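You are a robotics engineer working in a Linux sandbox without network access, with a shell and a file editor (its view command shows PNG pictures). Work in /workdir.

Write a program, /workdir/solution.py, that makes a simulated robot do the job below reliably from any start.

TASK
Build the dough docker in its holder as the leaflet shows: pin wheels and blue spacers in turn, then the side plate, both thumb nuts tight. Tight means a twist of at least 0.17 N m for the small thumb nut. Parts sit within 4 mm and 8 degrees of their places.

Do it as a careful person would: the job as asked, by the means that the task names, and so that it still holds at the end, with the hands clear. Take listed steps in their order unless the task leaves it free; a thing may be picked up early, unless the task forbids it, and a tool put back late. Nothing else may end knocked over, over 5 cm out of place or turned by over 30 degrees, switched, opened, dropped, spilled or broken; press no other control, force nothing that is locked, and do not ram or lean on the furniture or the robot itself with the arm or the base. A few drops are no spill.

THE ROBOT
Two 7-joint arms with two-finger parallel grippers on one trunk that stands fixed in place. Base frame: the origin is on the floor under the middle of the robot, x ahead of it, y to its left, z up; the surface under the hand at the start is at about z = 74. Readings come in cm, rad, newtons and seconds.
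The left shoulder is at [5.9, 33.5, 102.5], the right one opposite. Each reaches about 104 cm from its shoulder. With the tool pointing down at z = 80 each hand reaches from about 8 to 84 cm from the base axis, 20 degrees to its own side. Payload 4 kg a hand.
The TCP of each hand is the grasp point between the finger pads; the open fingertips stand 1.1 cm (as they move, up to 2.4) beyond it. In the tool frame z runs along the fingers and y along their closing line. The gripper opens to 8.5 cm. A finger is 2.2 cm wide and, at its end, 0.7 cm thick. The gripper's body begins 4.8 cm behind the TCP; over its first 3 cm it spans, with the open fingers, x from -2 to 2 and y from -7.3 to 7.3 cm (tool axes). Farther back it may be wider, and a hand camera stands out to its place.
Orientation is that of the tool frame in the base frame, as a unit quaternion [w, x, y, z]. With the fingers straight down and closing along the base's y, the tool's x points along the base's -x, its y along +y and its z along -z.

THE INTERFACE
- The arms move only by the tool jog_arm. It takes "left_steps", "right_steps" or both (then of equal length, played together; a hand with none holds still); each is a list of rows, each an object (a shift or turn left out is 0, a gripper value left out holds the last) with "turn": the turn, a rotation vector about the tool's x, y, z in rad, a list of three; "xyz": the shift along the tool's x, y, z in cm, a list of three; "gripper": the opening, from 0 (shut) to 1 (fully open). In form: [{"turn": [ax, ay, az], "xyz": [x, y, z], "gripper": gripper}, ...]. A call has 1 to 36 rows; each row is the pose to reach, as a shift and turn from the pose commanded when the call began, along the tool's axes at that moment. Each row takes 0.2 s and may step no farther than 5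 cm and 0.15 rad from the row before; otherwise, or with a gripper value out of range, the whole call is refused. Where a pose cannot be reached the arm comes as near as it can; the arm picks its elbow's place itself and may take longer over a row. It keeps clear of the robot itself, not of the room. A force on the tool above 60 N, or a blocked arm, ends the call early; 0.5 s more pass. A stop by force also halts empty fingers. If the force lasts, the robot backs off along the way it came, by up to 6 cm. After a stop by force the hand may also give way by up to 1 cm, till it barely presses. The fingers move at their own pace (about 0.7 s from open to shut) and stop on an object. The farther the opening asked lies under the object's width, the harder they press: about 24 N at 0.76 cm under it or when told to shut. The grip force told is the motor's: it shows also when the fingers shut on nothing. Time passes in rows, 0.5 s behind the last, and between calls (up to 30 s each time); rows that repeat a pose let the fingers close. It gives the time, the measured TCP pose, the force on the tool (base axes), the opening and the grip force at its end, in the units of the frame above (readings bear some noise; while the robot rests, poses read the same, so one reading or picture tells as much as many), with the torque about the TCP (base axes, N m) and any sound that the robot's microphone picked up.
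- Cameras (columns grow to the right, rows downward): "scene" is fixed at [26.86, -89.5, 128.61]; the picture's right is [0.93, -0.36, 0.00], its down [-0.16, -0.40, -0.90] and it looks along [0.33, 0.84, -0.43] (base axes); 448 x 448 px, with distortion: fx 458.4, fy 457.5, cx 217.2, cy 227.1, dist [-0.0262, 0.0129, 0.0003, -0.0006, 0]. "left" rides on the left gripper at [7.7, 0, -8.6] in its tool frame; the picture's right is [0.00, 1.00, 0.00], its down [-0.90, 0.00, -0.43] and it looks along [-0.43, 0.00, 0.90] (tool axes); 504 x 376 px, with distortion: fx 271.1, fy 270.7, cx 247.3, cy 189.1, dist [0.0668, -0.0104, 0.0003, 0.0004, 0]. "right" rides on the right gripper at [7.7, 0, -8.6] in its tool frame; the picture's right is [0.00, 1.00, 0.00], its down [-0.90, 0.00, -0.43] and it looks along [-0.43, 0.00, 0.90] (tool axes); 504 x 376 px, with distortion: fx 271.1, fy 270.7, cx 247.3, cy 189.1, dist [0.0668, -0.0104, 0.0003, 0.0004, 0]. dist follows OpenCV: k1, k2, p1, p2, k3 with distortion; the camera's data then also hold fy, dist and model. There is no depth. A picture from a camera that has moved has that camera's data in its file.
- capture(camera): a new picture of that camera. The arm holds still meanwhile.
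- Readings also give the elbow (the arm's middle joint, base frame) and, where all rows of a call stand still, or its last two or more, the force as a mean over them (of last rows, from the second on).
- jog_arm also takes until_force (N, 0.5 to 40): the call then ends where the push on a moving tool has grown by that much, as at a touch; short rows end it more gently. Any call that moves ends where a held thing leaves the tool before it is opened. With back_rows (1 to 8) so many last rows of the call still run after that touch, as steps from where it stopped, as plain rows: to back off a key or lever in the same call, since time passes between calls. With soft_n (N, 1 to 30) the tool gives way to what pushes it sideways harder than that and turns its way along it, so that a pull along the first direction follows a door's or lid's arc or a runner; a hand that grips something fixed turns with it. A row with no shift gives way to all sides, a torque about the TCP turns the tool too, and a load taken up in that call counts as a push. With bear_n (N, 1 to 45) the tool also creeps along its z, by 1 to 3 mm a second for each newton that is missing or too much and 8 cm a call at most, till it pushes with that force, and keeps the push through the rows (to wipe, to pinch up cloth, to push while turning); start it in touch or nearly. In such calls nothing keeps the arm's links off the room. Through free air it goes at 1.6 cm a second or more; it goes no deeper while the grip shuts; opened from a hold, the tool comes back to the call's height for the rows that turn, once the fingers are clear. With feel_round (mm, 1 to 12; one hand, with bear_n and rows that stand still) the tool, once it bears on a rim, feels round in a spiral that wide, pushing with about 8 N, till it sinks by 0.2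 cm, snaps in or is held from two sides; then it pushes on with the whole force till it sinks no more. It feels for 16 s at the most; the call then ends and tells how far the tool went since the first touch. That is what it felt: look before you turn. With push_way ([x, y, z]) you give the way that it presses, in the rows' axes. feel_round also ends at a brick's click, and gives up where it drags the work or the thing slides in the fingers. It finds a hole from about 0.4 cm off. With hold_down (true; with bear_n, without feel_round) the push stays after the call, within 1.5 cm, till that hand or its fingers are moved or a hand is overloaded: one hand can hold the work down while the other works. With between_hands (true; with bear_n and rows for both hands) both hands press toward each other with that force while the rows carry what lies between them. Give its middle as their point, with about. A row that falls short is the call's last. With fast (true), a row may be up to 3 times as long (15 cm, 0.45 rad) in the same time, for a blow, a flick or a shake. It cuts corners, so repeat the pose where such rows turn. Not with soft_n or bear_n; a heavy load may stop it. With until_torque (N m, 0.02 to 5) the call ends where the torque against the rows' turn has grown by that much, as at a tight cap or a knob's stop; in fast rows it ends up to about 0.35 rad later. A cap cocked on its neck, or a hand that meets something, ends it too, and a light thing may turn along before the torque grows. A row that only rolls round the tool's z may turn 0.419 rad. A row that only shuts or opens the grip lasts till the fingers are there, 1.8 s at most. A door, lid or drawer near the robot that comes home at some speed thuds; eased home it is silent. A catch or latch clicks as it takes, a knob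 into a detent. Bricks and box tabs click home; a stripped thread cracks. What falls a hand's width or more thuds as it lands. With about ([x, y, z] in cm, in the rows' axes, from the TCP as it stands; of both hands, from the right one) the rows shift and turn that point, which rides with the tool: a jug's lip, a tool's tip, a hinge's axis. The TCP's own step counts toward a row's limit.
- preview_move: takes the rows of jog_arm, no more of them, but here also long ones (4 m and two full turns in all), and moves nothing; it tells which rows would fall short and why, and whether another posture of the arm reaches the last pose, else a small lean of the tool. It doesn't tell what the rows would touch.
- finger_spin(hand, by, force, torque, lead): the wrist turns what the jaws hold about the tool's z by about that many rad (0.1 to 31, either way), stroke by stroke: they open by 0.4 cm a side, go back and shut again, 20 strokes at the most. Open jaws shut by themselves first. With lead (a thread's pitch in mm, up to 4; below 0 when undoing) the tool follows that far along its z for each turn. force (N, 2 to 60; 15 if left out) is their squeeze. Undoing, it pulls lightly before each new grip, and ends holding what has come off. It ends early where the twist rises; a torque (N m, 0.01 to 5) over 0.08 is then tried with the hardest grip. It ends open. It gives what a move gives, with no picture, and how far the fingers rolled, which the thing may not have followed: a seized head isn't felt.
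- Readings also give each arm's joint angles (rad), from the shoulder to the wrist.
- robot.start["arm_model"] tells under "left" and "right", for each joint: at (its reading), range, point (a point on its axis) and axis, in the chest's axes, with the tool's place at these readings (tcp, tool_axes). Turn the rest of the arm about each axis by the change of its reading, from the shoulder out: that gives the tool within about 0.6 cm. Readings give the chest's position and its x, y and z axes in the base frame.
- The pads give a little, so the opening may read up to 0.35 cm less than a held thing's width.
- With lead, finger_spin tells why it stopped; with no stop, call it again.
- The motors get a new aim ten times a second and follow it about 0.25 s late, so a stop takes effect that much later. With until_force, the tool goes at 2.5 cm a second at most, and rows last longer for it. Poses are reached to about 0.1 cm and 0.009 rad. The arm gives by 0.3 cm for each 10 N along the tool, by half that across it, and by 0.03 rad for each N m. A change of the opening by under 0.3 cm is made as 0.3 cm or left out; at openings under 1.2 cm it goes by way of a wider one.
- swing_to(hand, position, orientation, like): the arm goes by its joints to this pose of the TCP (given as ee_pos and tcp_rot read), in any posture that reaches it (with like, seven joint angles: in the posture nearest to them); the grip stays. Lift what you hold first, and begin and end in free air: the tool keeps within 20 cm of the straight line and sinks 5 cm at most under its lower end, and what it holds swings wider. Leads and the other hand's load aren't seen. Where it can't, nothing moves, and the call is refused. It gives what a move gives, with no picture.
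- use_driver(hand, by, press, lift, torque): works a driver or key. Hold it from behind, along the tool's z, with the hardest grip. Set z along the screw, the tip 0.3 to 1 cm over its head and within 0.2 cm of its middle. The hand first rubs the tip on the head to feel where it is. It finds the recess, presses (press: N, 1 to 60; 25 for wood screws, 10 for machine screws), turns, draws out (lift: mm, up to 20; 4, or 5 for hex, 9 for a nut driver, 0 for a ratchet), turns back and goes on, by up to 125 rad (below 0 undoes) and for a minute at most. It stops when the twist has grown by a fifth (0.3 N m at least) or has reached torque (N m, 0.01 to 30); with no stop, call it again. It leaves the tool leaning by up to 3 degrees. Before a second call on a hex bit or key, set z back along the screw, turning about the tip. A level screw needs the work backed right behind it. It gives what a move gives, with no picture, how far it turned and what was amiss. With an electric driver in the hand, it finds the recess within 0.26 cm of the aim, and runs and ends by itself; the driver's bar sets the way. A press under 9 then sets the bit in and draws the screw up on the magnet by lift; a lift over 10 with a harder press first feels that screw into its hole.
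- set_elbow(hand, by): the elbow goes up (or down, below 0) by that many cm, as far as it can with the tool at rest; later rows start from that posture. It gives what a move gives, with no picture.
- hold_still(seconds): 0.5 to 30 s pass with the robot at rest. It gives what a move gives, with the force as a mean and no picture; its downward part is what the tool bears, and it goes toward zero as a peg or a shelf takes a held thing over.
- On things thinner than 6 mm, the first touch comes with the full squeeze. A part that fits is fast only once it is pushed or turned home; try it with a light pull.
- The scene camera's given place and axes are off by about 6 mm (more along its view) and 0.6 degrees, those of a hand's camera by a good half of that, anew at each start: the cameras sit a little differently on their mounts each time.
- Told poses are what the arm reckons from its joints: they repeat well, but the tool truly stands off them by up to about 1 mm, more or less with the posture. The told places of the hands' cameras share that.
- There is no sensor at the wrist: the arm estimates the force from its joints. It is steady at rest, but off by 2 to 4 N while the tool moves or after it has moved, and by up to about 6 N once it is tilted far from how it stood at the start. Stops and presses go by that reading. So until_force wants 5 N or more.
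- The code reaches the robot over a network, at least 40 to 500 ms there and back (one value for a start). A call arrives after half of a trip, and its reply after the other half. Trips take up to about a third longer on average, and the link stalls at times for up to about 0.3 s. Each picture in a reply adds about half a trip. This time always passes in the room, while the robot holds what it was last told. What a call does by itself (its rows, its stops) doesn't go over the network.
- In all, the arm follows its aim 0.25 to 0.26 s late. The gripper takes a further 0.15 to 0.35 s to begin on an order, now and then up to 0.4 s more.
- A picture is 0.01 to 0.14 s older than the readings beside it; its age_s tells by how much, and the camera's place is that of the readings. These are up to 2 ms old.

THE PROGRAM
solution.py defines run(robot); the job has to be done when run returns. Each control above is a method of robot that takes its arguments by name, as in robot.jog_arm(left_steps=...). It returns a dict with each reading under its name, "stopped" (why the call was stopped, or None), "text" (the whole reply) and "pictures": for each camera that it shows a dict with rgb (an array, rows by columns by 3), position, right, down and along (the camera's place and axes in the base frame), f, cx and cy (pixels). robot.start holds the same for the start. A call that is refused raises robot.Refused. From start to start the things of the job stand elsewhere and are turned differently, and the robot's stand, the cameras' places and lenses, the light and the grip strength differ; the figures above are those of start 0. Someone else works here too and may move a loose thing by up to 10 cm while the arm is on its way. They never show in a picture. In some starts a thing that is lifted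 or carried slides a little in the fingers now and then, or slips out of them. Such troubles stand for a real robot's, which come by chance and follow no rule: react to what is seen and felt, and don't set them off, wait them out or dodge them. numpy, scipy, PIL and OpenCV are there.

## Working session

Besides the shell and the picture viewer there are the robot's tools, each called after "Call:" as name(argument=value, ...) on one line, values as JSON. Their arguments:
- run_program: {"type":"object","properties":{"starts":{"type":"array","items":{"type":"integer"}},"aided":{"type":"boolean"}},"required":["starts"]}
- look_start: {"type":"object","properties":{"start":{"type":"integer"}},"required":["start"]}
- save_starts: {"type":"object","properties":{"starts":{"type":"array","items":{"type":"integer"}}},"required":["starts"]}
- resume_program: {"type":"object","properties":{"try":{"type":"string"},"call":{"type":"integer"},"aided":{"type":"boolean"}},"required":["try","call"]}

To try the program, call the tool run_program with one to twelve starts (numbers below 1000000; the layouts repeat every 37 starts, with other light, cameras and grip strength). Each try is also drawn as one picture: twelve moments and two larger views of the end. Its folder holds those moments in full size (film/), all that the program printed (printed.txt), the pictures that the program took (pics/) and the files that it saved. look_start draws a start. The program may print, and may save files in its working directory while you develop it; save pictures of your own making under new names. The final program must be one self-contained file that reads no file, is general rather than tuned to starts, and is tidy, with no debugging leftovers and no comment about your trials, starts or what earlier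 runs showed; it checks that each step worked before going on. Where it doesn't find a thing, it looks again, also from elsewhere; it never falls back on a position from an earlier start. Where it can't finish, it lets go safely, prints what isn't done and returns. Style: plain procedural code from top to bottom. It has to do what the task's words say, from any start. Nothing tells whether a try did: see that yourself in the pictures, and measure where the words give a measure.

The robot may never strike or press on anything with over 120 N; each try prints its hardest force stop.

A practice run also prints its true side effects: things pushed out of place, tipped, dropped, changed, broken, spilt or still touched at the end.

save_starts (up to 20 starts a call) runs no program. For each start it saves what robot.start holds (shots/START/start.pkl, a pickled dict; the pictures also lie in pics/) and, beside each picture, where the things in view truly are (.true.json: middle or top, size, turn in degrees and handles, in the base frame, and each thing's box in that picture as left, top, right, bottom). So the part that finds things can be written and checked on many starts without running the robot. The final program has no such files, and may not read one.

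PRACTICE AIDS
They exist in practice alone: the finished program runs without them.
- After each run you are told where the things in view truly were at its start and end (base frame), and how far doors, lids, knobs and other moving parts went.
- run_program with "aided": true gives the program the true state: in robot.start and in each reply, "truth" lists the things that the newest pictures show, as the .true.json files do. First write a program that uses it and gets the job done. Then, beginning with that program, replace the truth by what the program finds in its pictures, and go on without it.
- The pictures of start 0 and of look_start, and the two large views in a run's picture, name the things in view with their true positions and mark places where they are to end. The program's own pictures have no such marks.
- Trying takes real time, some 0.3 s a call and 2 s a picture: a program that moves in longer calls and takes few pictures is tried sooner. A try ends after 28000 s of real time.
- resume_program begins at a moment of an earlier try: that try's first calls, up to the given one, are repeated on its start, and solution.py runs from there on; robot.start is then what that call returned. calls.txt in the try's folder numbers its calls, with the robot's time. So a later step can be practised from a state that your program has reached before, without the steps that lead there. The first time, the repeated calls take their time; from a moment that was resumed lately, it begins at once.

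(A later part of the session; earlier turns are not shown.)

Call:
run_program(starts=[4,5,6,7,10,11,16,17,18,20,22,36], aided=true)

```text
start 4: the program ran to its end; ended at 98 s after 53 calls; force stops 0; side effects: none; picture: runs/011_start4/film.png
truly, at the start (base frame, cm): pin wheel middle [67.9, 38.3, 76.3], turned -97.0 degrees; spacer ring middle [74.7, -21.4, 76.2], turned -92.0 degrees; pin wheel middle [66.7, 28.9, 76.3], turned -90.0 degrees; spacer ring middle [74.5, -26.9, 76.2], turned -92.0 degrees; pin wheel middle [65.5, 19.5, 76.3], turned -83.0 degrees; spacer ring middle [74.3, -32.4, 76.2], turned -92.0 degrees; pin wheel middle [76.9, 37.2, 76.3], turned -76.0 degrees; spacer ring middle [69.2, -21.1, 76.2], turned -92.0 degrees; pin wheel middle [75.6, 27.8, 76.3], turned -69.0 degrees; spacer ring middle [69.0, -26.6, 76.2], turned -92.0 degrees; pin wheel middle [74.4, 18.3, 76.3], turned -62.0 degrees; spacer ring middle [68.8, -32.1, 76.2], turned -92.0 degrees; side plate middle [62.5, -26.4, 76.1], turned -92.0 degrees; small thumb nut middle [81.6, -48.7, 74.7], turned -69.0 degrees; small thumb nut middle [92.5, -42.8, 74.7], turned 59.0 degrees; docker frame middle [74.5, -0.7, 83.2], turned -90.0 degrees
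truly, at the end (base frame, cm): pin wheel middle [67.9, 38.3, 76.3], turned -97.0 degrees; spacer ring middle [74.7, -21.4, 76.2], turned -92.0 degrees; pin wheel middle [66.7, 28.9, 76.3], turned -90.0 degrees; spacer ring middle [74.5, -26.9, 76.2], turned -92.0 degrees; pin wheel middle [65.5, 19.5, 76.3], turned -83.0 degrees; spacer ring middle [74.3, -32.4, 76.2], turned -92.0 degrees; pin wheel middle [76.9, 37.2, 76.3], turned -76.0 degrees; spacer ring middle [69.2, -21.1, 76.2], turned -92.0 degrees; pin wheel middle [75.6, 27.8, 76.3], turned -69.0 degrees; spacer ring middle [69.0, -26.6, 76.2], turned -92.0 degrees; pin wheel middle [74.4, 18.3, 76.3], turned -62.0 degrees; spacer ring middle [68.8, -32.1, 76.2], turned -92.0 degrees; side plate middle [62.5, -26.4, 76.1], turned -92.0 degrees; small thumb nut middle [81.6, -48.7, 74.7], turned -69.0 degrees; small thumb nut middle [92.5, -42.8, 74.7], turned 59.0 degrees
survey right 17.5 14 [ 42. -48. 108.] [ 0.  -0.2 -0.2] [-0.53 -0.11  0.09  1.99 -0.38  0.87  0.82] 
survey right 19.7 16 [ 60. -50. 108.] [0.1 0.1 0.2] [-0.43  0.29 -0.02  1.54 -0.27  0.85  0.55] 
survey right 22.6 19 [ 58. -18. 108.] [-0.3  0.2 -0.1] [ 0.32  0.22 -0.08  1.63  0.29  0.82 -0.54] 
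survey right 24.7 21 [ 42. -15. 108.] [-0.5  0.   0.1] [ 0.5  -0.06 -0.2   1.94  0.41  0.89 -0.9 ] 
spacers right 28.0 25 [ 70.6 -24.5  86.9] [ 0.4 -0.   0. ] [ 0.16  0.98  0.09  0.86 -0.08  1.31 -1.2 ] 
spacers right 31.4 27 [ 63.7 -27.5  83.6] [ 0.4  0.1 -0.2] [ 0.12  0.63  0.05  1.99  0.35 -0.09 -0.36] 
spacers right 35.0 31 [ 71.1 -29.2  86.9] [ 0.  -0.2  0.1] [-0.15  1.05 -0.62  0.84  0.54  1.37  0.99] 
plate right 38.1 33 [ 58.  -26.9  86.1] [-0.3  0.1  0.3] [-0.12  0.61 -0.36  1.73  0.35  0.66 -0.3 ] 
nut right 40.9 37 [ 77.4 -47.8  83.9] [ 0.1 -0.4 -0.1] [-0.29  1.12 -0.3   0.69  0.29  1.2  -0.11] 
nut right 43.3 39 [ 74.7 -48.9  82.2] [0.1 0.4 0.4] [-0.4   0.89 -0.3   1.41  0.55  0.4   0.21] 
nut right 45.6 42 [ 86.2 -42.1  82.6] [ 0.3 -0.   0. ] [-0.19  1.17 -0.27  0.69  0.3   0.91 -0.12] 
nut right 47.8 44 [ 85.7 -43.6  82.2] [ 0.4 -0.6  0.1] [-0.27  1.11 -0.36  0.91  0.46  0.68  0.39] 
frame right 52.0 48 [71.2 -4.9 96.5] [-0.3 -0.2  0.4] [ 0.37  0.97 -0.13  0.59  0.12  1.42 -1.28] 
frame right 55.5 52 [65.8 -9.8 90.9] [ 0.2 -0.5  0.4] [ 0.65  0.62  0.4   2.01  0.47 -0.41 -0.59] 
frame right 59.3 56 [73.1 -9.7 96.5] [-0.  -0.  -0.5] [ 0.15  1.05 -0.79  0.57  0.69  1.5   1.03] 
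survey left 65.0 61 [ 42.  32. 108.] [0.6 0.  0.2] [-0.47 -0.24 -0.38  2.06 -0.18  0.79  0.17] 
survey left 67.0 63 [ 58.  32. 108.] [0.4 0.5 0. ] [-0.39  0.19 -0.5   1.7   0.18  0.77 -0.18] 
survey left 69.6 66 [ 52.   5. 108.] [-0.4 -0.1 -0.2] [ 0.33  0.32 -0.56  1.55  0.65  1.04 -1.1 ] 
wheels left 73.1 70 [70.7 29.7 90.9] [-0.1  0.  -0. ] [-0.2   1.05 -0.81  0.79  0.68  1.5   0.93] 
wheels left 76.7 73 [61.8 29.  87.5] [-0.1  0.1  0.9] [ 0.07  0.52  0.    2.03  0.81  0.   -0.81] 
wheels left 80.2 77 [70.5 27.  90.9] [ 0.2 -0.6 -0.1] [ 0.01  0.95 -0.24  0.81  0.2   1.4  -1.31] 
frame left 86.6 83 [72.3 -2.2 95.9] [-0.7  0.2 -0.4] [ 0.28  1.03 -0.74  0.68  0.68  1.27  1.  ] 
frame left 90.0 86 [66.4 -1.7 90.9] [-0.2 -0.3 -0.1] [ 0.71  0.69  0.29  1.82  0.49 -0.29 -0.6 ] 
frame left 93.4 90 [69.7 -6.6 95.9] [-0.1 -0.   0.4] [ 0.53  0.94 -0.09  0.7   0.09  1.18 -1.27]

start 5: the program ran to its end; ended at 90 s after 53 calls; force stops 0; side effects: none; picture: runs/011_start5/film.png
truly, at the start (base frame, cm): pin wheel middle [57.5, 35.8, 76.3], turned -95.0 degrees; spacer ring middle [61.6, -32.0, 76.2], turned -91.0 degrees; pin wheel middle [56.7, 26.3, 76.3], turned -88.0 degrees; spacer ring middle [61.5, -37.5, 76.2], turned -91.0 degrees; pin wheel middle [56.0, 16.9, 76.3], turned -81.0 degrees; spacer ring middle [61.4, -43.0, 76.2], turned -91.0 degrees; pin wheel middle [66.5, 35.1, 76.3], turned -74.0 degrees; spacer ring middle [56.1, -31.9, 76.2], turned -91.0 degrees; pin wheel middle [65.7, 25.6, 76.3], turned -67.0 degrees; spacer ring middle [56.0, -37.4, 76.2], turned -91.0 degrees; pin wheel middle [64.9, 16.1, 76.3], turned -60.0 degrees; spacer ring middle [55.9, -42.9, 76.2], turned -91.0 degrees; side plate middle [49.5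, -37.3, 76.1], turned -91.0 degrees; small thumb nut middle [75.4, -41.2, 74.7], turned -98.0 degrees; small thumb nut middle [40.3, -35.8, 74.7], turned -124.0 degrees; docker frame middle [59.5, -5.7, 83.2], turned -90.0 degrees
truly, at the end (base frame, cm): pin wheel middle [57.5, 35.8, 76.3], turned -95.0 degrees; spacer ring middle [61.6, -32.0, 76.2], turned -91.0 degrees; pin wheel middle [56.7, 26.3, 76.3], turned -88.0 degrees; spacer ring middle [61.5, -37.5, 76.2], turned -91.0 degrees; pin wheel middle [56.0, 16.9, 76.3], turned -81.0 degrees; spacer ring middle [61.4, -43.0, 76.2], turned -91.0 degrees; pin wheel middle [66.5, 35.1, 76.3], turned -74.0 degrees; spacer ring middle [56.1, -31.9, 76.2], turned -91.0 degrees; pin wheel middle [65.7, 25.6, 76.3], turned -67.0 degrees; spacer ring middle [56.0, -37.4, 76.2], turned -91.0 degrees; spacer ring middle [55.9, -42.9, 76.2], turned -91.0 degrees; side plate middle [49.5, -37.3, 76.1], turned -91.0 degrees; small thumb nut middle [75.4, -41.2, 74.7], turned -98.0 degrees; small thumb nut middle [40.3, -35.8, 74.7], turned -124.0 degrees; parts board middle [55.4, -42.9, 75.2], turned -91.0 degrees; parts board middle [61.2, 26.0, 75.2], turned -95.0 degrees
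survey right 16.3 13 [ 42. -48. 108.] [-0.1 -0.7  0.4] [-0.58 -0.11  0.05  1.99 -0.39  0.87  0.83] 
survey right 18.3 15 [ 60. -50. 108.] [ 0.   0.5 -0.3] [-0.42  0.28 -0.01  1.54 -0.26  0.85  0.54] 
survey right 20.9 18 [ 58. -18. 108.] [-0.2  0.  -0.3] [ 0.33  0.23 -0.08  1.62  0.29  0.83 -0.54] 
survey right 22.8 20 [ 42. -15. 108.] [-0.3 -0.4 -0.7] [ 0.5  -0.06 -0.2   1.94  0.41  0.89 -0.9 ] 
spacers right 26.0 24 [ 58.  -35.1  86.9] [-0.3 -0.4  0.1] [ 0.07  0.67  0.18  1.5  -0.13  0.98 -1.13] 
spacers right 29.1 27 [ 50.7 -36.8  83.6] [-0.4 -0.2  0.1] [ 0.05  0.48  0.18  2.41  0.24 -0.36 -0.25] 
spacers right 32.1 30 [ 57.7 -39.7  86.9] [-0.2 -0.3  0.4] [-0.52  0.78 -0.68  1.48  0.52  1.07  0.84] 
plate right 35.0 33 [ 44.9 -36.8  86.1] [-0.1 -0.5  0.5] [-0.37  0.38 -0.34  2.15  0.3   0.44 -0.29] 
nut right 37.2 36 [ 70.4 -40.6  83.5] [-0.1 -0.1 -0.6] [-0.29  0.87 -0.32  1.3   0.35  0.79 -0.24] 
nut right 39.3 38 [ 68.6 -42.   82.2] [0.3 0.4 0.5] [-0.31  0.76 -0.25  1.7   0.67  0.24  0.04] 
nut right 41.8 41 [ 37.5 -35.6  84.5] [0.3 0.1 0.6] [-0.39  0.39 -0.39  2.2   0.26  0.59 -0.28] 
nut right 43.9 44 [ 34.4 -35.4  93.2] [ 0.2  0.3 -0.2] [-0.72 -0.08 -0.57  2.4  -0.12  0.51  0.76] 
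frame right 47.5 48 [57.6 -9.4 96.8] [-0.3 -0.  -0. ] [ 0.3   0.69 -0.25  1.13  0.16  1.34 -1.35] 
frame right 51.0 51 [ 51.5 -14.6  92.3] [-0.4  0.6 -0.3] [ 0.78  0.33  0.5   2.35  0.6  -0.31 -0.62] 
frame right 54.8 55 [ 59.5 -14.2  96.8] [-0.2 -0.2 -0.2] [-0.06  0.83 -0.91  1.13  0.63  1.45  0.84] 
survey left 60.2 60 [ 42.  32. 108.] [-0.3  0.2 -0.3] [-0.48 -0.25 -0.38  2.07 -0.19  0.78  0.18] 
survey left 61.9 62 [ 58.  32. 108.] [ 0.4 -0.7 -0.2] [-0.4   0.19 -0.51  1.7   0.19  0.76 -0.18] 
survey left 64.1 65 [ 52.   5. 108.] [-0.3 -0.2 -0.1] [ 0.32  0.32 -0.57  1.56  0.65  1.03 -1.1 ] 
wheels left 67.4 68 [60.9 27.4 90.9] [-0.5  0.3 -0.2] [-0.32  0.84 -0.84  1.3   0.61  1.26  0.8 ] 
wheels left 70.6 71 [51.9 27.2 87.5] [0.3 0.4 0.2] [ 0.37  0.38  0.31  2.34  0.65 -0.2  -0.66] 
wheels left 73.7 74 [60.5 24.7 90.9] [-0.3 -0.5 -0.3] [ 0.04  0.7  -0.21  1.32  0.15  1.14 -1.33] 
frame left 79.9 79 [59.8 -8.3 96.6] [-0.4  0.2  0.2] [ 0.46  1.03 -0.78  0.61  0.66  1.57  1.01] 
frame left 83.4 83 [52.3 -5.4 90.9] [ 0.3  0.5 -0. ] [ 1.01  0.58  0.44  2.14  0.42 -0.49 -0.52] 
frame left 86.6 86 [ 56.5 -12.2  96.6] [-0.4 -0.3 -0.2] [ 0.7   0.94 -0.13  0.63  0.11  1.5  -1.28]

start 6: the program ran to its end; ended at 93 s after 53 calls; force stops 0; side effects: none; picture: runs/011_start6/film.png
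truly, at the start (base frame, cm): pin wheel middle [49.3, 41.3, 76.3], turned -92.0 degrees; spacer ring middle [64.8, -16.5, 76.2], turned -72.0 degrees; pin wheel middle [49.0, 31.8, 76.3], turned -85.0 degrees; spacer ring middle [66.4, -21.8, 76.2], turned -72.0 degrees; pin wheel middle [48.7, 22.3, 76.3], turned -78.0 degrees; spacer ring middle [68.1, -27.0, 76.2], turned -72.0 degrees; pin wheel middle [58.2, 41.0, 76.3], turned -71.0 degrees; spacer ring middle [59.5, -18.2, 76.2], turned -72.0 degrees; pin wheel middle [58.0, 31.5, 76.3], turned -64.0 degrees; spacer ring middle [61.2, -23.4, 76.2], turned -72.0 degrees; pin wheel middle [57.7, 22.0, 76.3], turned -57.0 degrees; spacer ring middle [62.8, -28.7, 76.2], turned -72.0 degrees; side plate middle [55.0, -25.4, 76.1], turned -72.0 degrees; small thumb nut middle [44.4, -15.7, 74.7], turned 180.0 degrees; small thumb nut middle [72.8, -39.3, 75.7], turned 141.0 degrees; parts board middle [53.5, 31.7, 75.2], turned -92.0 degrees
truly, at the end (base frame, cm): pin wheel middle [49.3, 41.3, 76.3], turned -92.0 degrees; spacer ring middle [64.8, -16.5, 76.2], turned -72.0 degrees; pin wheel middle [49.0, 31.8, 76.3], turned -85.0 degrees; spacer ring middle [66.4, -21.8, 76.2], turned -72.0 degrees; pin wheel middle [48.7, 22.3, 76.3], turned -78.0 degrees; spacer ring middle [68.1, -27.0, 76.2], turned -72.0 degrees; spacer ring middle [59.5, -18.2, 76.2], turned -72.0 degrees; spacer ring middle [61.2, -23.4, 76.2], turned -72.0 degrees; spacer ring middle [62.8, -28.7, 76.2], turned -72.0 degrees; side plate middle [55.0, -25.4, 76.1], turned -72.0 degrees; small thumb nut middle [44.4, -15.7, 74.7], turned 180.0 degrees; small thumb nut middle [72.8, -39.3, 75.7], turned 141.0 degrees; parts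 board middle [53.5, 31.7, 75.2], turned -92.0 degrees; parts board middle [62.3, -28.8, 75.2], turned -72.0 degrees
survey right 16.9 13 [ 42. -48. 108.] [ 0.2  0.2 -0.5] [-0.61 -0.11  0.02  1.98 -0.39  0.87  0.82] 
survey right 18.9 15 [ 60. -50. 108.] [0.4 0.2 0.3] [-0.45  0.29 -0.04  1.54 -0.25  0.85  0.53] 
survey right 21.7 19 [ 58. -18. 108.] [0.2 0.5 0. ] [ 0.3   0.23 -0.1   1.62  0.3   0.83 -0.55] 
survey right 23.6 21 [ 42. -15. 108.] [-0.1 -0.7  0.4] [ 0.48 -0.06 -0.22  1.94  0.41  0.89 -0.9 ] 
spacers right 26.5 24 [ 62.5 -20.5  86.9] [ 0.1  0.1 -0.5] [ 0.23  0.79  0.03  1.25 -0.02  1.1  -1.22] 
spacers right 29.6 27 [ 55.8 -24.   83.6] [-0.4  0.1  0.5] [ 0.34  0.55  0.21  2.23  0.41 -0.25 -0.44] 
spacers right 32.8 30 [ 63.3 -25.1  86.9] [-0.4 -0.2 -0.1] [-0.22  0.92 -0.75  1.24  0.62  1.21  0.83] 
plate right 35.7 33 [ 50.5 -26.1  86.1] [-0.3  0.2  0.8] [-0.16  0.5  -0.43  1.97  0.4   0.55 -0.38] 
nut right 37.4 35 [ 41.9 -16.8  84.5] [ 0.1 -0.1 -0.1] [ 0.04  0.55 -0.54  1.96  0.41  0.74 -0.39] 
nut right 39.6 38 [ 40.4 -19.2  83.3] [ 0.   0.8 -0.6] [ 0.06  0.41 -0.39  2.34  0.86  0.19 -0.2 ] 
nut right 42.5 42 [ 70.1 -39.   85.5] [ 0.1  0.  -0.3] [-0.26  1.01 -0.43  0.92  0.38  1.28 -0.19] 
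nut right 45.2 44 [ 65.  -40.1  82.1] [-0.1  0.2  0.2] [ 0.06  0.7   0.28  2.    0.74 -0.27 -0.18] 
frame right 49.4 48 [57.3  0.3 96.8] [-0.3  0.3 -0. ] [ 0.51  0.81 -0.17  0.9   0.13  1.45 -1.31] 
frame right 52.8 51 [51.4 -6.2 90.9] [-0.3 -0.1  0.1] [ 0.93  0.5   0.53  2.38  0.37 -0.64 -0.45] 
frame right 56.8 55 [59.9 -4.1 96.8] [-0.4  0.5 -0. ] [ 0.19  0.93 -0.88  0.89  0.66  1.55  0.91] 
survey left 62.5 59 [ 42.  32. 108.] [0.  0.  0.5] [-0.5  -0.24 -0.4   2.06 -0.18  0.79  0.18] 
survey left 64.2 61 [ 58.  32. 108.] [ 0.7 -0.2 -0.3] [-0.41  0.2  -0.53  1.69  0.2   0.77 -0.19] 
survey left 66.5 63 [ 52.   5. 108.] [-0.7 -0.6 -0.7] [ 0.32  0.32 -0.58  1.55  0.65  1.04 -1.1 ] 
wheels left 69.7 66 [53.  33.  90.9] [-0.5  0.2 -0. ] [-0.51  0.67 -0.83  1.62  0.54  1.1   0.77] 
wheels left 72.8 68 [45.8 31.9 88.8] [-0.6 -0.2 -0.1] [-0.2   0.25 -0.26  2.35  0.56  0.12 -0.55] 
wheels left 75.9 71 [52.9 30.3 90.9] [-0.6 -0.3  0.1] [-0.06  0.52 -0.17  1.63  0.1   0.99 -1.32] 
frame left 82.6 76 [60.1  1.3 96.8] [ 0.3  0.4 -0.2] [ 0.27  0.95 -0.8   0.8   0.62  1.57  0.96] 
frame left 86.4 78 [51.6  3.7 90.9] [ 0.1 -0.1  0.2] [ 0.92  0.51  0.46  2.33  0.34 -0.6  -0.42] 
frame left 90.0 81 [57.3 -3.  96.8] [-0.6  0.1 -0.1] [ 0.56  0.85 -0.13  0.81  0.09  1.49 -1.29]

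start 7: the program ran to its end; ended at 101 s after 53 calls; force stops 0; side effects: none; picture: runs/011_start7/film.png
truly, at the start (base frame, cm): pin wheel middle [63.8, 25.6, 76.3], turned -77.0 degrees; spacer ring middle [70.6, -31.9, 76.2], turned -93.0 degrees; pin wheel middle [65.9, 16.3, 76.3], turned -70.0 degrees; spacer ring middle [70.3, -37.4, 76.2], turned -93.0 degrees; pin wheel middle [68.0, 7.1, 76.3], turned -63.0 degrees; spacer ring middle [70.0, -42.9, 76.2], turned -93.0 degrees; pin wheel middle [72.6, 27.6, 76.3], turned -56.0 degrees; spacer ring middle [65.1, -31.6, 76.2], turned -93.0 degrees; pin wheel middle [74.7, 18.3, 76.3], turned -49.0 degrees; spacer ring middle [64.8, -37.1, 76.2], turned -93.0 degrees; pin wheel middle [76.8, 9.0, 76.3], turned -42.0 degrees; spacer ring middle [64.5, -42.6, 76.2], turned -93.0 degrees; side plate middle [58.3, -36.7, 76.1], turned -93.0 degrees; small thumb nut middle [45.5, -45.4, 74.7], turned -19.0 degrees; small thumb nut middle [45.4, -10.5, 74.7], turned -103.0 degrees; docker frame middle [64.5, -10.7, 83.2], turned -90.0 degrees
truly, at the end (base frame, cm): pin wheel middle [63.8, 25.6, 76.3], turned -77.0 degrees; spacer ring middle [70.6, -31.9, 76.2], turned -93.0 degrees; pin wheel middle [65.9, 16.3, 76.3], turned -70.0 degrees; spacer ring middle [70.3, -37.4, 76.2], turned -93.0 degrees; pin wheel middle [68.0, 7.1, 76.3], turned -63.0 degrees; spacer ring middle [70.0, -42.9, 76.2], turned -93.0 degrees; pin wheel middle [72.6, 27.6, 76.3], turned -56.0 degrees; spacer ring middle [65.1, -31.6, 76.2], turned -93.0 degrees; pin wheel middle [74.7, 18.3, 76.3], turned -49.0 degrees; spacer ring middle [64.8, -37.1, 76.2], turned -93.0 degrees; pin wheel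 middle [76.8, 9.0, 76.3], turned -42.0 degrees; spacer ring middle [64.5, -42.6, 76.2], turned -93.0 degrees; side plate middle [58.3, -36.7, 76.1], turned -93.0 degrees; small thumb nut middle [45.5, -45.4, 74.7], turned -19.0 degrees; small thumb nut middle [45.4, -10.5, 74.7], turned -103.0 degrees; parts board middle [64.0, -42.6, 75.2], turned -93.0 degrees
survey right 17.7 13 [ 42. -48. 108.] [-0.1  0.   0. ] [-0.6  -0.11  0.03  1.99 -0.39  0.87  0.83] 
survey right 20.1 15 [ 60. -50. 108.] [ 0.1  0.2 -0.2] [-0.44  0.28 -0.04  1.55 -0.26  0.84  0.54] 
survey right 23.2 18 [ 58. -18. 108.] [-0.4  0.4 -0.2] [ 0.31  0.23 -0.1   1.62  0.3   0.83 -0.55] 
survey right 25.4 21 [ 42. -15. 108.] [-0.2 -0.1 -0.5] [ 0.48 -0.06 -0.22  1.94  0.41  0.89 -0.9 ] 
spacers right 29.1 24 [ 66.8 -34.9  86.9] [-0.2  0.2 -0.3] [ 0.04  0.86  0.16  1.11 -0.13  1.18 -1.16] 
spacers right 32.5 27 [ 59.5 -36.7  83.6] [-0.2 -0.4 -0.4] [-0.01  0.58  0.08  2.14  0.27 -0.18 -0.28] 
spacers right 36.0 31 [ 66.5 -39.5  86.9] [-0.7  0.7 -0.6] [-0.36  0.94 -0.59  1.1   0.5   1.24  0.94] 
plate right 39.2 34 [ 53.7 -36.4  86.1] [0.2 0.3 0.5] [-0.28  0.52 -0.3   1.88  0.29  0.57 -0.26] 
nut right 41.3 37 [ 42.9 -44.6  84.5] [-0.7  0.  -0.2] [-0.5   0.49 -0.26  2.    0.19  0.68 -0.19] 
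nut right 43.7 40 [ 40.2 -45.4  83.3] [0.1 0.6 0. ] [-0.53  0.37 -0.2   2.37  0.53  0.12  0.13] 
nut right 47.0 43 [ 43.  -11.9  84.5] [-0.   0.4 -0. ] [ 0.25  0.58 -0.39  1.86  0.31  0.77 -0.29] 
nut right 49.5 45 [ 41.8 -14.4  83.3] [0.4 0.  0. ] [ 0.2   0.45 -0.34  2.24  0.66  0.22 -0.  ] 
frame right 54.2 49 [ 62.8 -14.2  96.8] [-0.3  0.6 -0.3] [ 0.3   0.76 -0.04  0.99  0.04  1.4  -1.26] 
frame right 57.9 52 [ 55.5 -19.   90.9] [0.2 0.1 0.3] [ 0.54  0.46  0.35  2.41  0.22 -0.62 -0.27] 
frame right 61.8 55 [ 64.2 -19.1  96.8] [0.1 0.2 0.2] [-0.06  0.86 -0.73  0.96  0.53  1.48  0.95] 
survey left 67.5 60 [ 42.  32. 108.] [-0.3  0.   0.3] [-0.48 -0.25 -0.38  2.07 -0.19  0.79  0.18] 
survey left 69.6 61 [ 58.  32. 108.] [ 0.2  0.1 -0.1] [-0.4   0.19 -0.5   1.7   0.18  0.76 -0.18] 
survey left 72.2 63 [ 52.   5. 108.] [ 0.2 -0.2 -0.2] [ 0.32  0.32 -0.57  1.55  0.65  1.04 -1.1 ] 
wheels left 76.1 66 [70.1 18.8 90.9] [-0.6  0.2 -0.3] [-0.01  1.07 -0.81  0.74  0.69  1.52  0.94] 
wheels left 79.6 70 [61.1 19.6 87.5] [-0.1  0.5 -0. ] [ 0.21  0.53 -0.03  2.    0.83  0.01 -0.82] 
wheels left 83.1 73 [69.5 16.1 90.9] [-0.  -0.4 -0.6] [ 0.2   0.98 -0.18  0.74  0.15  1.43 -1.28] 
frame left 89.7 77 [ 63.6 -12.3  96.2] [ 0.  -0.2 -0.4] [ 0.5   1.02 -0.64  0.61  0.57  1.37  1.05] 
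frame left 93.1 79 [ 57.4 -10.4  90.9] [0.4 0.  0.2] [ 0.87  0.65  0.25  1.91  0.38 -0.33 -0.46] 
frame left 96.6 82 [ 60.3 -16.2  96.2] [ 0.2  0.  -0.2] [ 0.73  0.96 -0.03  0.62  0.03  1.32 -1.24]

start 10: the program ran to its end; ended at 93 s after 53 calls; force stops 0; side effects: none; picture: runs/011_start10/film.png
truly, at the start (base frame, cm): pin wheel middle [66.6, 23.6, 76.3], turned -72.0 degrees; spacer ring middle [76.9, -43.4, 76.2], turned -108.0 degrees; pin wheel middle [69.6, 14.6, 76.3], turned -65.0 degrees; spacer ring middle [75.2, -48.6, 76.2], turned -108.0 degrees; pin wheel middle [72.5, 5.6, 76.3], turned -58.0 degrees; spacer ring middle [73.5, -53.9, 76.2], turned -108.0 degrees; pin wheel middle [75.2, 26.4, 76.3], turned -51.0 degrees; spacer ring middle [71.6, -41.7, 76.2], turned -108.0 degrees; pin wheel middle [78.1, 17.4, 76.3], turned -44.0 degrees; spacer ring middle [70.0, -46.9, 76.2], turned -108.0 degrees; pin wheel middle [81.1, 8.3, 76.3], turned -37.0 degrees; spacer ring middle [68.3, -52.2, 76.2], turned -108.0 degrees; side plate middle [63.8, -44.9, 76.1], turned -108.0 degrees; small thumb nut middle [64.8, -63.1, 75.7], turned -32.0 degrees; small thumb nut middle [72.7, -62.1, 75.7], turned -19.0 degrees; docker frame middle [74.5, -15.7, 83.2], turned -90.0 degrees
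truly, at the end (base frame, cm): pin wheel middle [66.6, 23.6, 76.3], turned -72.0 degrees; spacer ring middle [76.9, -43.4, 76.2], turned -108.0 degrees; pin wheel middle [69.6, 14.6, 76.3], turned -65.0 degrees; spacer ring middle [75.2, -48.6, 76.2], turned -108.0 degrees; pin wheel middle [72.5, 5.6, 76.3], turned -58.0 degrees; spacer ring middle [73.5, -53.9, 76.2], turned -108.0 degrees; pin wheel middle [75.2, 26.4, 76.3], turned -51.0 degrees; spacer ring middle [71.6, -41.7, 76.2], turned -108.0 degrees; pin wheel middle [78.1, 17.4, 76.3], turned -44.0 degrees; spacer ring middle [70.0, -46.9, 76.2], turned -108.0 degrees; pin wheel middle [81.1, 8.3, 76.3], turned -37.0 degrees; spacer ring middle [68.3, -52.2, 76.2], turned -108.0 degrees; side plate middle [63.8, -44.9, 76.1], turned -108.0 degrees; small thumb nut middle [64.8, -63.1, 75.7], turned -32.0 degrees; small thumb nut middle [72.7, -62.1, 75.7], turned -19.0 degrees
survey right 16.9 12 [ 42. -48. 108.] [ 0.2  0.  -0.2] [-0.55 -0.11  0.08  1.98 -0.38  0.87  0.82] 
survey right 18.8 14 [ 60. -50. 108.] [ 0.4  0.2 -0.6] [-0.41  0.29  0.01  1.54 -0.28  0.85  0.56] 
survey right 21.5 17 [ 58. -18. 108.] [-0.1  0.2 -0.3] [ 0.34  0.23 -0.05  1.62  0.28  0.83 -0.53] 
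survey right 23.4 19 [ 42. -15. 108.] [-0.9 -0.1 -0.4] [ 0.52 -0.06 -0.18  1.94  0.41  0.89 -0.9 ] 
spacers right 27.2 23 [ 72.2 -45.3  86.9] [-0.2  0.   0.3] [-0.11  1.05  0.26  0.72 -0.24  1.4  -1.14] 
spacers right 30.3 26 [ 64.7 -46.   83.6] [-0.3  0.3 -0.1] [-0.22  0.66  0.01  1.92  0.11 -0.04 -0.11] 
spacers right 33.4 30 [ 71.2 -49.9  86.9] [0.2 0.2 0.1] [-0.38  1.09 -0.45  0.68  0.4   1.43  1.08] 
plate right 36.4 32 [ 59.3 -44.   86.1] [-0.2 -0.1  0.5] [-0.32  0.63 -0.18  1.65  0.17  0.68 -0.14] 
nut right 38.4 35 [ 62.3 -61.8  85.5] [-0.3 -0.1 -0.4] [-0.53  0.94 -0.13  0.99  0.11  1.21 -0.06] 
nut right 41.0 38 [ 57.2 -61.   82.1] [ 0.1  0.5 -0.2] [-0.43  0.68  0.12  2.03  0.39 -0.23  0.22] 
nut right 43.5 41 [ 69.5 -60.7  85.2] [ 0.5  0.7 -0.5] [-0.44  1.05 -0.1   0.76  0.09  1.26 -0.04] 
nut right 45.9 44 [ 65.  -60.4  82.1] [ 0.5 -0.1  0.4] [-0.45  0.76 -0.01  1.79  0.36 -0.06  0.27] 
frame right 49.9 49 [ 72.3 -19.2  96.6] [-0.1  0.2 -0.4] [ 0.27  0.93  0.22  0.64 -0.18  1.5  -1.17] 
frame right 53.2 52 [ 65.3 -23.   90.9] [-0.8 -0.1  0.1] [ 0.27  0.55  0.14  2.14  0.15 -0.45 -0.18] 
frame right 56.5 55 [ 73.2 -24.2  96.6] [-0.1  0.4  0.1] [-0.03  0.99 -0.58  0.63  0.49  1.52  1.06] 
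survey left 61.6 61 [ 42.  32. 108.] [0.1 0.  0.1] [-0.48 -0.24 -0.39  2.06 -0.18  0.79  0.17] 
survey left 63.5 63 [ 58.  32. 108.] [ 0.3  0.3 -0.5] [-0.4   0.19 -0.51  1.69  0.19  0.77 -0.19] 
survey left 66.0 66 [ 52.   5. 108.] [ 0.  -0.1  0.1] [ 0.32  0.32 -0.57  1.55  0.65  1.04 -1.1 ] 
wheels left 69.5 69 [72.5 17.7 90.8] [ 0.   0.3 -0.5] [-0.01  1.08 -0.81  0.73  0.71  1.44  0.95] 
wheels left 72.7 72 [64.7 18.3 87.5] [-0.6  0.2 -0.4] [ 0.12  0.6  -0.17  1.87  0.82  0.13 -0.78] 
wheels left 75.8 75 [71.9 15.1 90.8] [ 0.3 -0.2 -0.3] [ 0.18  0.99 -0.28  0.73  0.25  1.36 -1.32] 
frame left 81.9 80 [ 71.8 -15.9  95.1] [-0.2  0.1 -0.3] [ 0.46  1.09 -0.7   0.61  0.71  1.07  1.  ] 
frame left 85.1 83 [ 67.2 -15.6  90.9] [-0.3 -0.1 -0.1] [ 0.7   0.82  0.06  1.5   0.56 -0.08 -0.59] 
frame left 88.2 86 [ 68.6 -20.   95.1] [-0.   0.   0.2] [ 0.68  1.02 -0.11  0.63  0.13  1.   -1.28]

start 11: the program ran to its end; ended at 98 s after 53 calls; force stops 0; side effects: none; picture: runs/011_start11/film.png
truly, at the start (base frame, cm): pin wheel middle [49.2, 25.3, 76.3], turned -85.0 degrees; spacer ring middle [59.7, -32.7, 76.2], turned -81.0 degrees; pin wheel middle [49.9, 15.8, 76.3], turned -78.0 degrees; spacer ring middle [60.6, -38.1, 76.2], turned -81.0 degrees; pin wheel middle [50.7, 6.4, 76.3], turned -71.0 degrees; spacer ring middle [61.5, -43.6, 76.2], turned -81.0 degrees; pin wheel middle [58.1, 26.0, 76.3], turned -64.0 degrees; spacer ring middle [54.3, -33.6, 76.2], turned -81.0 degrees; pin wheel middle [58.9, 16.6, 76.3], turned -57.0 degrees; spacer ring middle [55.2, -39.0, 76.2], turned -81.0 degrees; pin wheel middle [59.6, 7.1, 76.3], turned -50.0 degrees; spacer ring middle [56.0, -44.4, 76.2], turned -81.0 degrees; side plate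 middle [48.7, -40.0, 76.1], turned -81.0 degrees; small thumb nut middle [53.2, -60.9, 75.2], turned -18.0 degrees; small thumb nut middle [63.5, -53.8, 75.7], turned 155.0 degrees; docker frame middle [54.5, -10.7, 83.2], turned -90.0 degrees
truly, at the end (base frame, cm): pin wheel middle [49.2, 25.3, 76.3], turned -85.0 degrees; spacer ring middle [59.7, -32.7, 76.2], turned -81.0 degrees; pin wheel middle [49.9, 15.8, 76.3], turned -78.0 degrees; spacer ring middle [60.6, -38.1, 76.2], turned -81.0 degrees; pin wheel middle [50.7, 6.4, 76.3], turned -71.0 degrees; spacer ring middle [61.5, -43.6, 76.2], turned -81.0 degrees; pin wheel middle [58.1, 26.0, 76.3], turned -64.0 degrees; spacer ring middle [54.3, -33.6, 76.2], turned -81.0 degrees; pin wheel middle [58.9, 16.6, 76.3], turned -57.0 degrees; spacer ring middle [55.2, -39.0, 76.2], turned -81.0 degrees; pin wheel middle [59.6, 7.1, 76.3], turned -50.0 degrees; spacer ring middle [56.0, -44.4, 76.2], turned -81.0 degrees; side plate middle [48.7, -40.0, 76.1], turned -81.0 degrees; small thumb nut middle [53.2, -60.9, 75.2], turned -18.0 degrees; small thumb nut middle [63.5, -53.8, 75.7], turned 155.0 degrees; parts board middle [55.5, -44.5, 75.2], turned -81.0 degrees
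survey right 16.9 13 [ 42. -48. 108.] [ 0.3 -0.2  0.1] [-0.59 -0.11  0.04  1.98 -0.39  0.87  0.82] 
survey right 19.8 16 [ 60. -50. 108.] [ 0.1 -0.2 -0.1] [-0.44  0.28 -0.02  1.54 -0.26  0.85  0.54] 
survey right 23.4 20 [ 58. -18. 108.] [-0.8 -0.3  0.4] [ 0.32  0.23 -0.09  1.62  0.29  0.83 -0.55] 
survey right 25.5 22 [ 42. -15. 108.] [-0.4 -0.2  0.1] [ 0.5  -0.06 -0.2   1.94  0.41  0.89 -0.91] 
spacers right 29.1 26 [ 57.2 -36.2  86.9] [-0.  -0.4 -0.8] [ 0.05  0.66  0.19  1.53 -0.14  0.97 -1.13] 
spacers right 32.4 29 [ 51.  -37.8  84.8] [-0.2  0.2  0.1] [-0.12  0.43 -0.01  2.24  0.25  0.02 -0.24] 
spacers right 35.7 32 [ 56.7 -40.8  86.9] [-0.1 -0.   0.1] [-0.5   0.74 -0.6   1.51  0.46  1.03  0.88] 
plate right 39.0 36 [ 44.2 -39.3  86.1] [ 0.2 -0.   0.6] [-0.36  0.36 -0.24  2.17  0.22  0.43 -0.22] 
nut right 41.3 39 [ 50.8 -59.5  85. ] [-0.  -0.3 -0.2] [-0.64  0.71 -0.16  1.52  0.13  0.93 -0.1 ] 
nut right 43.8 41 [ 46.7 -58.8  82.7] [ 0.4 -0.2 -0.2] [-0.55  0.53  0.05  2.22  0.46 -0.11  0.18] 
nut right 46.2 44 [ 60.9 -52.9  85.5] [-0.3  0.6 -0. ] [-0.42  0.83 -0.14  1.24  0.11  1.08 -0.07] 
nut right 49.0 47 [ 55.7 -52.6  82.1] [-0.7  0.1 -0.3] [-0.28  0.63  0.16  2.19  0.34 -0.35  0.28] 
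frame right 53.1 51 [ 52.7 -14.3  96.8] [-0.2  0.2 -0.2] [ 0.59  0.53  0.35  1.43 -0.18  1.22 -1.1 ] 
frame right 56.4 54 [ 47.1 -18.9  93.5] [-0.2 -0.4  0.3] [ 0.33  0.16  0.01  2.33 -0.    0.05  0.  ] 
frame right 59.9 57 [ 54.4 -19.2  96.8] [ 0.4 -0.1 -0.4] [ 0.1   0.55 -0.29  1.4   0.16  1.22  1.12] 
survey left 65.5 61 [ 42.  32. 108.] [ 0.1 -0.3  0.5] [-0.48 -0.24 -0.38  2.06 -0.18  0.79  0.18] 
survey left 67.4 62 [ 58.  32. 108.] [ 0.1 -0.4 -0.5] [-0.39  0.19 -0.5   1.7   0.18  0.77 -0.17] 
survey left 69.9 64 [ 52.   5. 108.] [-0.2  0.1  0. ] [ 0.33  0.32 -0.56  1.55  0.65  1.03 -1.09] 
wheels left 73.6 68 [54.3 17.7 90.9] [-0.1  0.4 -0.4] [-0.2   0.78 -0.91  1.48  0.63  1.2   0.73] 
wheels left 76.9 70 [47.2 18.7 88.8] [ 0.2 -0.1 -0.2] [ 0.04  0.33 -0.35  2.24  0.69  0.18 -0.67] 
wheels left 80.4 73 [53.5 15.1 90.9] [-0.3  0.2 -0.3] [ 0.19  0.61 -0.27  1.5   0.18  1.06 -1.37] 
frame left 86.9 77 [ 55.1 -13.3  96.6] [-0.   0.1 -0.7] [ 0.55  1.02 -0.82  0.64  0.69  1.56  1.  ] 
frame left 90.7 80 [47.9 -9.7 90.9] [0.  0.4 0.1] [ 1.14  0.58  0.48  2.15  0.45 -0.5  -0.56] 
frame left 94.3 83 [ 51.4 -16.9  96.6] [-0.1  0.1 -0.8] [ 0.77  0.94 -0.22  0.65  0.18  1.49 -1.3 ]

start 16: the program ran to its end; ended at 98 s after 53 calls; force stops 0; side effects: none; picture: runs/011_start16/film.png
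truly, at the start (base frame, cm): pin wheel middle [68.7, 34.1, 76.3], turned -100.0 degrees; spacer ring middle [77.4, -31.5, 76.2], turned -96.0 degrees; pin wheel middle [67.1, 24.7, 76.3], turned -93.0 degrees; spacer ring middle [76.8, -37.0, 76.2], turned -96.0 degrees; pin wheel middle [65.5, 15.4, 76.3], turned -86.0 degrees; spacer ring middle [76.2, -42.5, 76.2], turned -96.0 degrees; pin wheel middle [77.6, 32.6, 76.3], turned -79.0 degrees; spacer ring middle [71.9, -31.0, 76.2], turned -96.0 degrees; pin wheel middle [75.9, 23.2, 76.3], turned -72.0 degrees; spacer ring middle [71.3, -36.4, 76.2], turned -96.0 degrees; pin wheel middle [74.3, 13.9, 76.3], turned -65.0 degrees; spacer ring middle [70.7, -41.9, 76.2], turned -96.0 degrees; side plate middle [64.9, -35.8, 76.1], turned -96.0 degrees; small thumb nut middle [58.5, -48.6, 75.2], turned -101.0 degrees; small thumb nut middle [54.0, -42.0, 74.7], turned -92.0 degrees; parts board middle [71.5, 24.0, 75.2], turned -100.0 degrees
truly, at the end (base frame, cm): pin wheel middle [68.7, 34.1, 76.3], turned -100.0 degrees; spacer ring middle [77.4, -31.5, 76.2], turned -96.0 degrees; pin wheel middle [67.1, 24.7, 76.3], turned -93.0 degrees; spacer ring middle [76.8, -37.0, 76.2], turned -96.0 degrees; pin wheel middle [65.5, 15.4, 76.3], turned -86.0 degrees; spacer ring middle [76.2, -42.5, 76.2], turned -96.0 degrees; spacer ring middle [71.9, -31.0, 76.2], turned -96.0 degrees; pin wheel middle [75.9, 23.2, 76.3], turned -72.0 degrees; spacer ring middle [71.3, -36.4, 76.2], turned -96.0 degrees; pin wheel middle [74.3, 13.9, 76.3], turned -65.0 degrees; spacer ring middle [70.7, -41.9, 76.2], turned -96.0 degrees; side plate middle [64.9, -35.8, 76.1], turned -96.0 degrees; small thumb nut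 middle [58.5, -48.6, 75.2], turned -101.0 degrees; small thumb nut middle [54.0, -42.0, 74.7], turned -92.0 degrees
survey right 17.2 12 [ 42. -48. 108.] [ 0.5 -0.4 -0.3] [-0.59 -0.1   0.04  1.98 -0.39  0.87  0.82] 
survey right 19.6 14 [ 60. -50. 108.] [ 0.4  0.  -0.2] [-0.44  0.29 -0.02  1.54 -0.26  0.85  0.54] 
survey right 22.5 17 [ 58. -18. 108.] [-0.1  0.4 -0.3] [ 0.32  0.23 -0.09  1.62  0.3   0.83 -0.55] 
survey right 24.8 19 [ 42. -15. 108.] [-0.4  0.3 -0.3] [ 0.49 -0.06 -0.21  1.94  0.41  0.89 -0.9 ] 
spacers right 28.4 23 [ 73.3 -34.3  86.9] [ 0.1 -0.3  0. ] [ 0.03  1.04  0.16  0.72 -0.14  1.39 -1.18] 
spacers right 31.8 26 [ 65.9 -36.3  83.6] [-0.2  0.2 -0.2] [-0.05  0.66  0.01  1.92  0.25 -0.04 -0.25] 
spacers right 35.2 29 [ 73.  -39.   86.9] [-0.3  0.3 -0.5] [-0.24  1.1  -0.54  0.7   0.48  1.43  1.05] 
plate right 38.4 32 [ 60.3 -35.6  86.1] [ 0.  -0.6  1. ] [-0.24  0.64 -0.29  1.65  0.28  0.69 -0.23] 
nut right 40.4 34 [ 55.9 -47.8  85. ] [-0.5 -0.3  0.4] [-0.44  0.71 -0.24  1.52  0.19  0.93 -0.15] 
nut right 43.0 37 [ 51.7 -48.2  82.7] [0.2 0.  0.1] [-0.28  0.53  0.08  2.22  0.56 -0.12  0.08] 
nut right 45.3 39 [ 51.3 -41.5  84.5] [0.  0.4 0.5] [-0.36  0.61 -0.26  1.74  0.21  0.81 -0.19] 
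nut right 48.0 42 [ 47.2 -42.3  82.2] [ 0.1  0.2 -0.1] [-0.08  0.48  0.22  2.41  0.51 -0.28  0.13] 
frame right 51.4 45 [71.3 -9.7 96.5] [-0.7  0.9  0.3] [ 0.41  0.9   0.2   0.72 -0.16  1.37 -1.18] 
frame right 55.0 48 [ 65.6 -14.2  90.9] [ 0.1  0.2 -0.1] [ 0.42  0.58  0.16  2.06  0.2  -0.4  -0.23] 
frame right 58.6 52 [ 72.8 -14.6  96.5] [-0.2  0.2 -0.6] [ 0.09  0.96 -0.6   0.7   0.5   1.41  1.04] 
survey left 64.2 58 [ 42.  32. 108.] [0.1 0.2 0.5] [-0.49 -0.24 -0.39  2.06 -0.18  0.79  0.18] 
survey left 66.4 60 [ 58.  32. 108.] [ 0.8  0.  -0.5] [-0.4   0.2  -0.52  1.69  0.2   0.77 -0.19] 
survey left 68.9 63 [ 52.   5. 108.] [-0.2 -0.1 -0.5] [ 0.32  0.33 -0.58  1.55  0.66  1.05 -1.11] 
wheels left 72.7 67 [71.2 25.4 90.9] [-0.4 -0.3 -0.4] [-0.12  1.07 -0.8   0.74  0.68  1.51  0.95] 
wheels left 76.1 70 [62.2 25.3 87.5] [-0.2  0.2  0.2] [ 0.11  0.53 -0.03  2.    0.78  0.01 -0.78] 
wheels left 79.6 74 [70.8 22.7 90.9] [-0.1  0.1  0.4] [ 0.08  0.97 -0.22  0.76  0.18  1.42 -1.3 ] 
frame left 86.3 80 [71.9 -6.7 95.6] [ 0.3  0.  -0.4] [ 0.33  1.01 -0.69  0.74  0.65  1.13  0.98] 
frame left 89.7 83 [66.6 -6.3 90.9] [0.2 0.3 0.3] [ 0.69  0.72  0.19  1.72  0.46 -0.22 -0.53] 
frame left 93.1 87 [ 69.1 -11.   95.6] [-0.3 -0.1  0.2] [ 0.6   0.93 -0.04  0.75  0.05  1.06 -1.26]

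start 17: the program ran to its end; ended at 92 s after 53 calls; force stops 0; side effects: none; picture: runs/011_start17/film.png
truly, at the start (base frame, cm): pin wheel middle [56.8, 41.4, 76.3], turned -113.0 degrees; spacer ring middle [72.4, -24.5, 76.2], turned -93.0 degrees; pin wheel middle [53.1, 32.7, 76.3], turned -106.0 degrees; spacer ring middle [72.1, -30.0, 76.2], turned -93.0 degrees; pin wheel middle [49.4, 23.9, 76.3], turned -99.0 degrees; spacer ring middle [71.9, -35.5, 76.2], turned -93.0 degrees; pin wheel middle [65.1, 38.0, 76.3], turned -92.0 degrees; spacer ring middle [66.9, -24.3, 76.2], turned -93.0 degrees; pin wheel middle [61.4, 29.2, 76.3], turned -85.0 degrees; spacer ring middle [66.6, -29.8, 76.2], turned -93.0 degrees; pin wheel middle [57.8, 20.4, 76.3], turned -78.0 degrees; spacer ring middle [66.4, -35.3, 76.2], turned -93.0 degrees; side plate middle [60.1, -29.5, 76.1], turned -93.0 degrees; small thumb nut middle [50.7, -41.5, 74.7], turned 168.0 degrees; small thumb nut middle [72.1, -19.8, 75.2], turned 166.0 degrees; docker frame middle [64.5, -0.7, 83.2], turned -90.0 degrees
truly, at the end (base frame, cm): pin wheel middle [56.8, 41.4, 76.3], turned -113.0 degrees; spacer ring middle [72.4, -24.5, 76.2], turned -93.0 degrees; pin wheel middle [53.1, 32.7, 76.3], turned -106.0 degrees; spacer ring middle [72.1, -30.0, 76.2], turned -93.0 degrees; pin wheel middle [49.4, 23.9, 76.3], turned -99.0 degrees; spacer ring middle [71.9, -35.5, 76.2], turned -93.0 degrees; pin wheel middle [65.1, 38.0, 76.3], turned -92.0 degrees; spacer ring middle [66.9, -24.3, 76.2], turned -93.0 degrees; pin wheel middle [61.4, 29.2, 76.3], turned -85.0 degrees; spacer ring middle [66.6, -29.8, 76.2], turned -93.0 degrees;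 pin wheel middle [57.8, 20.4, 76.3], turned -78.0 degrees; spacer ring middle [66.4, -35.3, 76.2], turned -93.0 degrees; side plate middle [60.1, -29.5, 76.1], turned -93.0 degrees; small thumb nut middle [50.7, -41.5, 74.7], turned 168.0 degrees; small thumb nut middle [72.1, -19.8, 75.2], turned 166.0 degrees; parts board middle [57.3, 30.9, 75.2], turned -113.0 degrees
survey right 16.4 12 [ 42. -48. 108.] [-0.4 -0.4 -0.2] [-0.6  -0.11  0.03  1.98 -0.39  0.87  0.83] 
survey right 18.5 14 [ 60. -50. 108.] [ 0.6  0.  -0.4] [-0.44  0.29 -0.03  1.54 -0.26  0.85  0.55] 
survey right 21.2 17 [ 58. -18. 108.] [-0.3  0.6  0.5] [ 0.31  0.23 -0.09  1.62  0.29  0.83 -0.54] 
survey right 23.1 19 [ 42. -15. 108.] [-0.3 -0.5 -0.4] [ 0.48 -0.06 -0.21  1.94  0.41  0.89 -0.9 ] 
spacers right 26.5 22 [ 68.4 -27.6  86.9] [-0.7  0.2  0.1] [ 0.13  0.9   0.1   1.01 -0.09  1.23 -1.18] 
spacers right 29.6 25 [ 61.3 -30.3  83.6] [ 0.3 -0.1 -0.1] [ 0.11  0.6   0.09  2.08  0.34 -0.14 -0.35] 
spacers right 32.7 28 [ 68.6 -32.3  86.9] [ 0.3 -0.1  0. ] [-0.24  0.99 -0.64  1.    0.55  1.3   0.94] 
plate right 35.6 31 [ 55.5 -29.8  86.1] [-0.5 -0.3 -0.3] [-0.2   0.57 -0.37  1.82  0.35  0.61 -0.3 ] 
nut right 37.4 33 [ 48.  -41.   84.5] [-0.2 -0.5 -0.2] [-0.42  0.56 -0.32  1.86  0.25  0.76 -0.22] 
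nut right 39.5 35 [ 45.4 -42.1  83.3] [-0.4 -0.4  0. ] [-0.46  0.44 -0.28  2.24  0.59  0.2   0.08] 
nut right 42.3 38 [ 69.4 -20.3  85. ] [ 0.1  0.2 -0. ] [ 0.06  1.01 -0.35  0.91  0.31  1.27 -0.15] 
nut right 44.6 41 [ 65.9 -22.6  82.7] [-0.2  0.2  0.2] [ 0.    0.71 -0.24  1.79  0.72  0.2  -0.02] 
frame right 49.5 45 [62.5 -4.5 96.8] [-0.3 -0.4 -0. ] [ 0.42  0.87 -0.13  0.77  0.1   1.5  -1.28] 
frame right 52.9 49 [ 56.  -10.3  90.9] [-0.2 -0.9  0.3] [ 0.74  0.51  0.43  2.31  0.33 -0.58 -0.4 ] 
frame right 56.5 52 [64.7 -9.2 96.8] [-0.  -0.2  0.7] [ 0.15  0.96 -0.76  0.76  0.6   1.58  0.98] 
survey left 62.0 58 [ 42.  32. 108.] [-0.2 -0.1 -0.3] [-0.49 -0.24 -0.4   2.07 -0.19  0.79  0.18] 
survey left 63.8 60 [ 58.  32. 108.] [-0.1 -0.5 -0.5] [-0.4   0.19 -0.52  1.7   0.2   0.77 -0.19] 
survey left 66.1 62 [ 52.   5. 108.] [-0.2 -0.7  0.1] [ 0.32  0.32 -0.58  1.55  0.65  1.04 -1.1 ] 
wheels left 69.2 66 [56.8 32.3 90.9] [-0.  -0.2  0.2] [-0.45  0.74 -0.82  1.48  0.57  1.17  0.78] 
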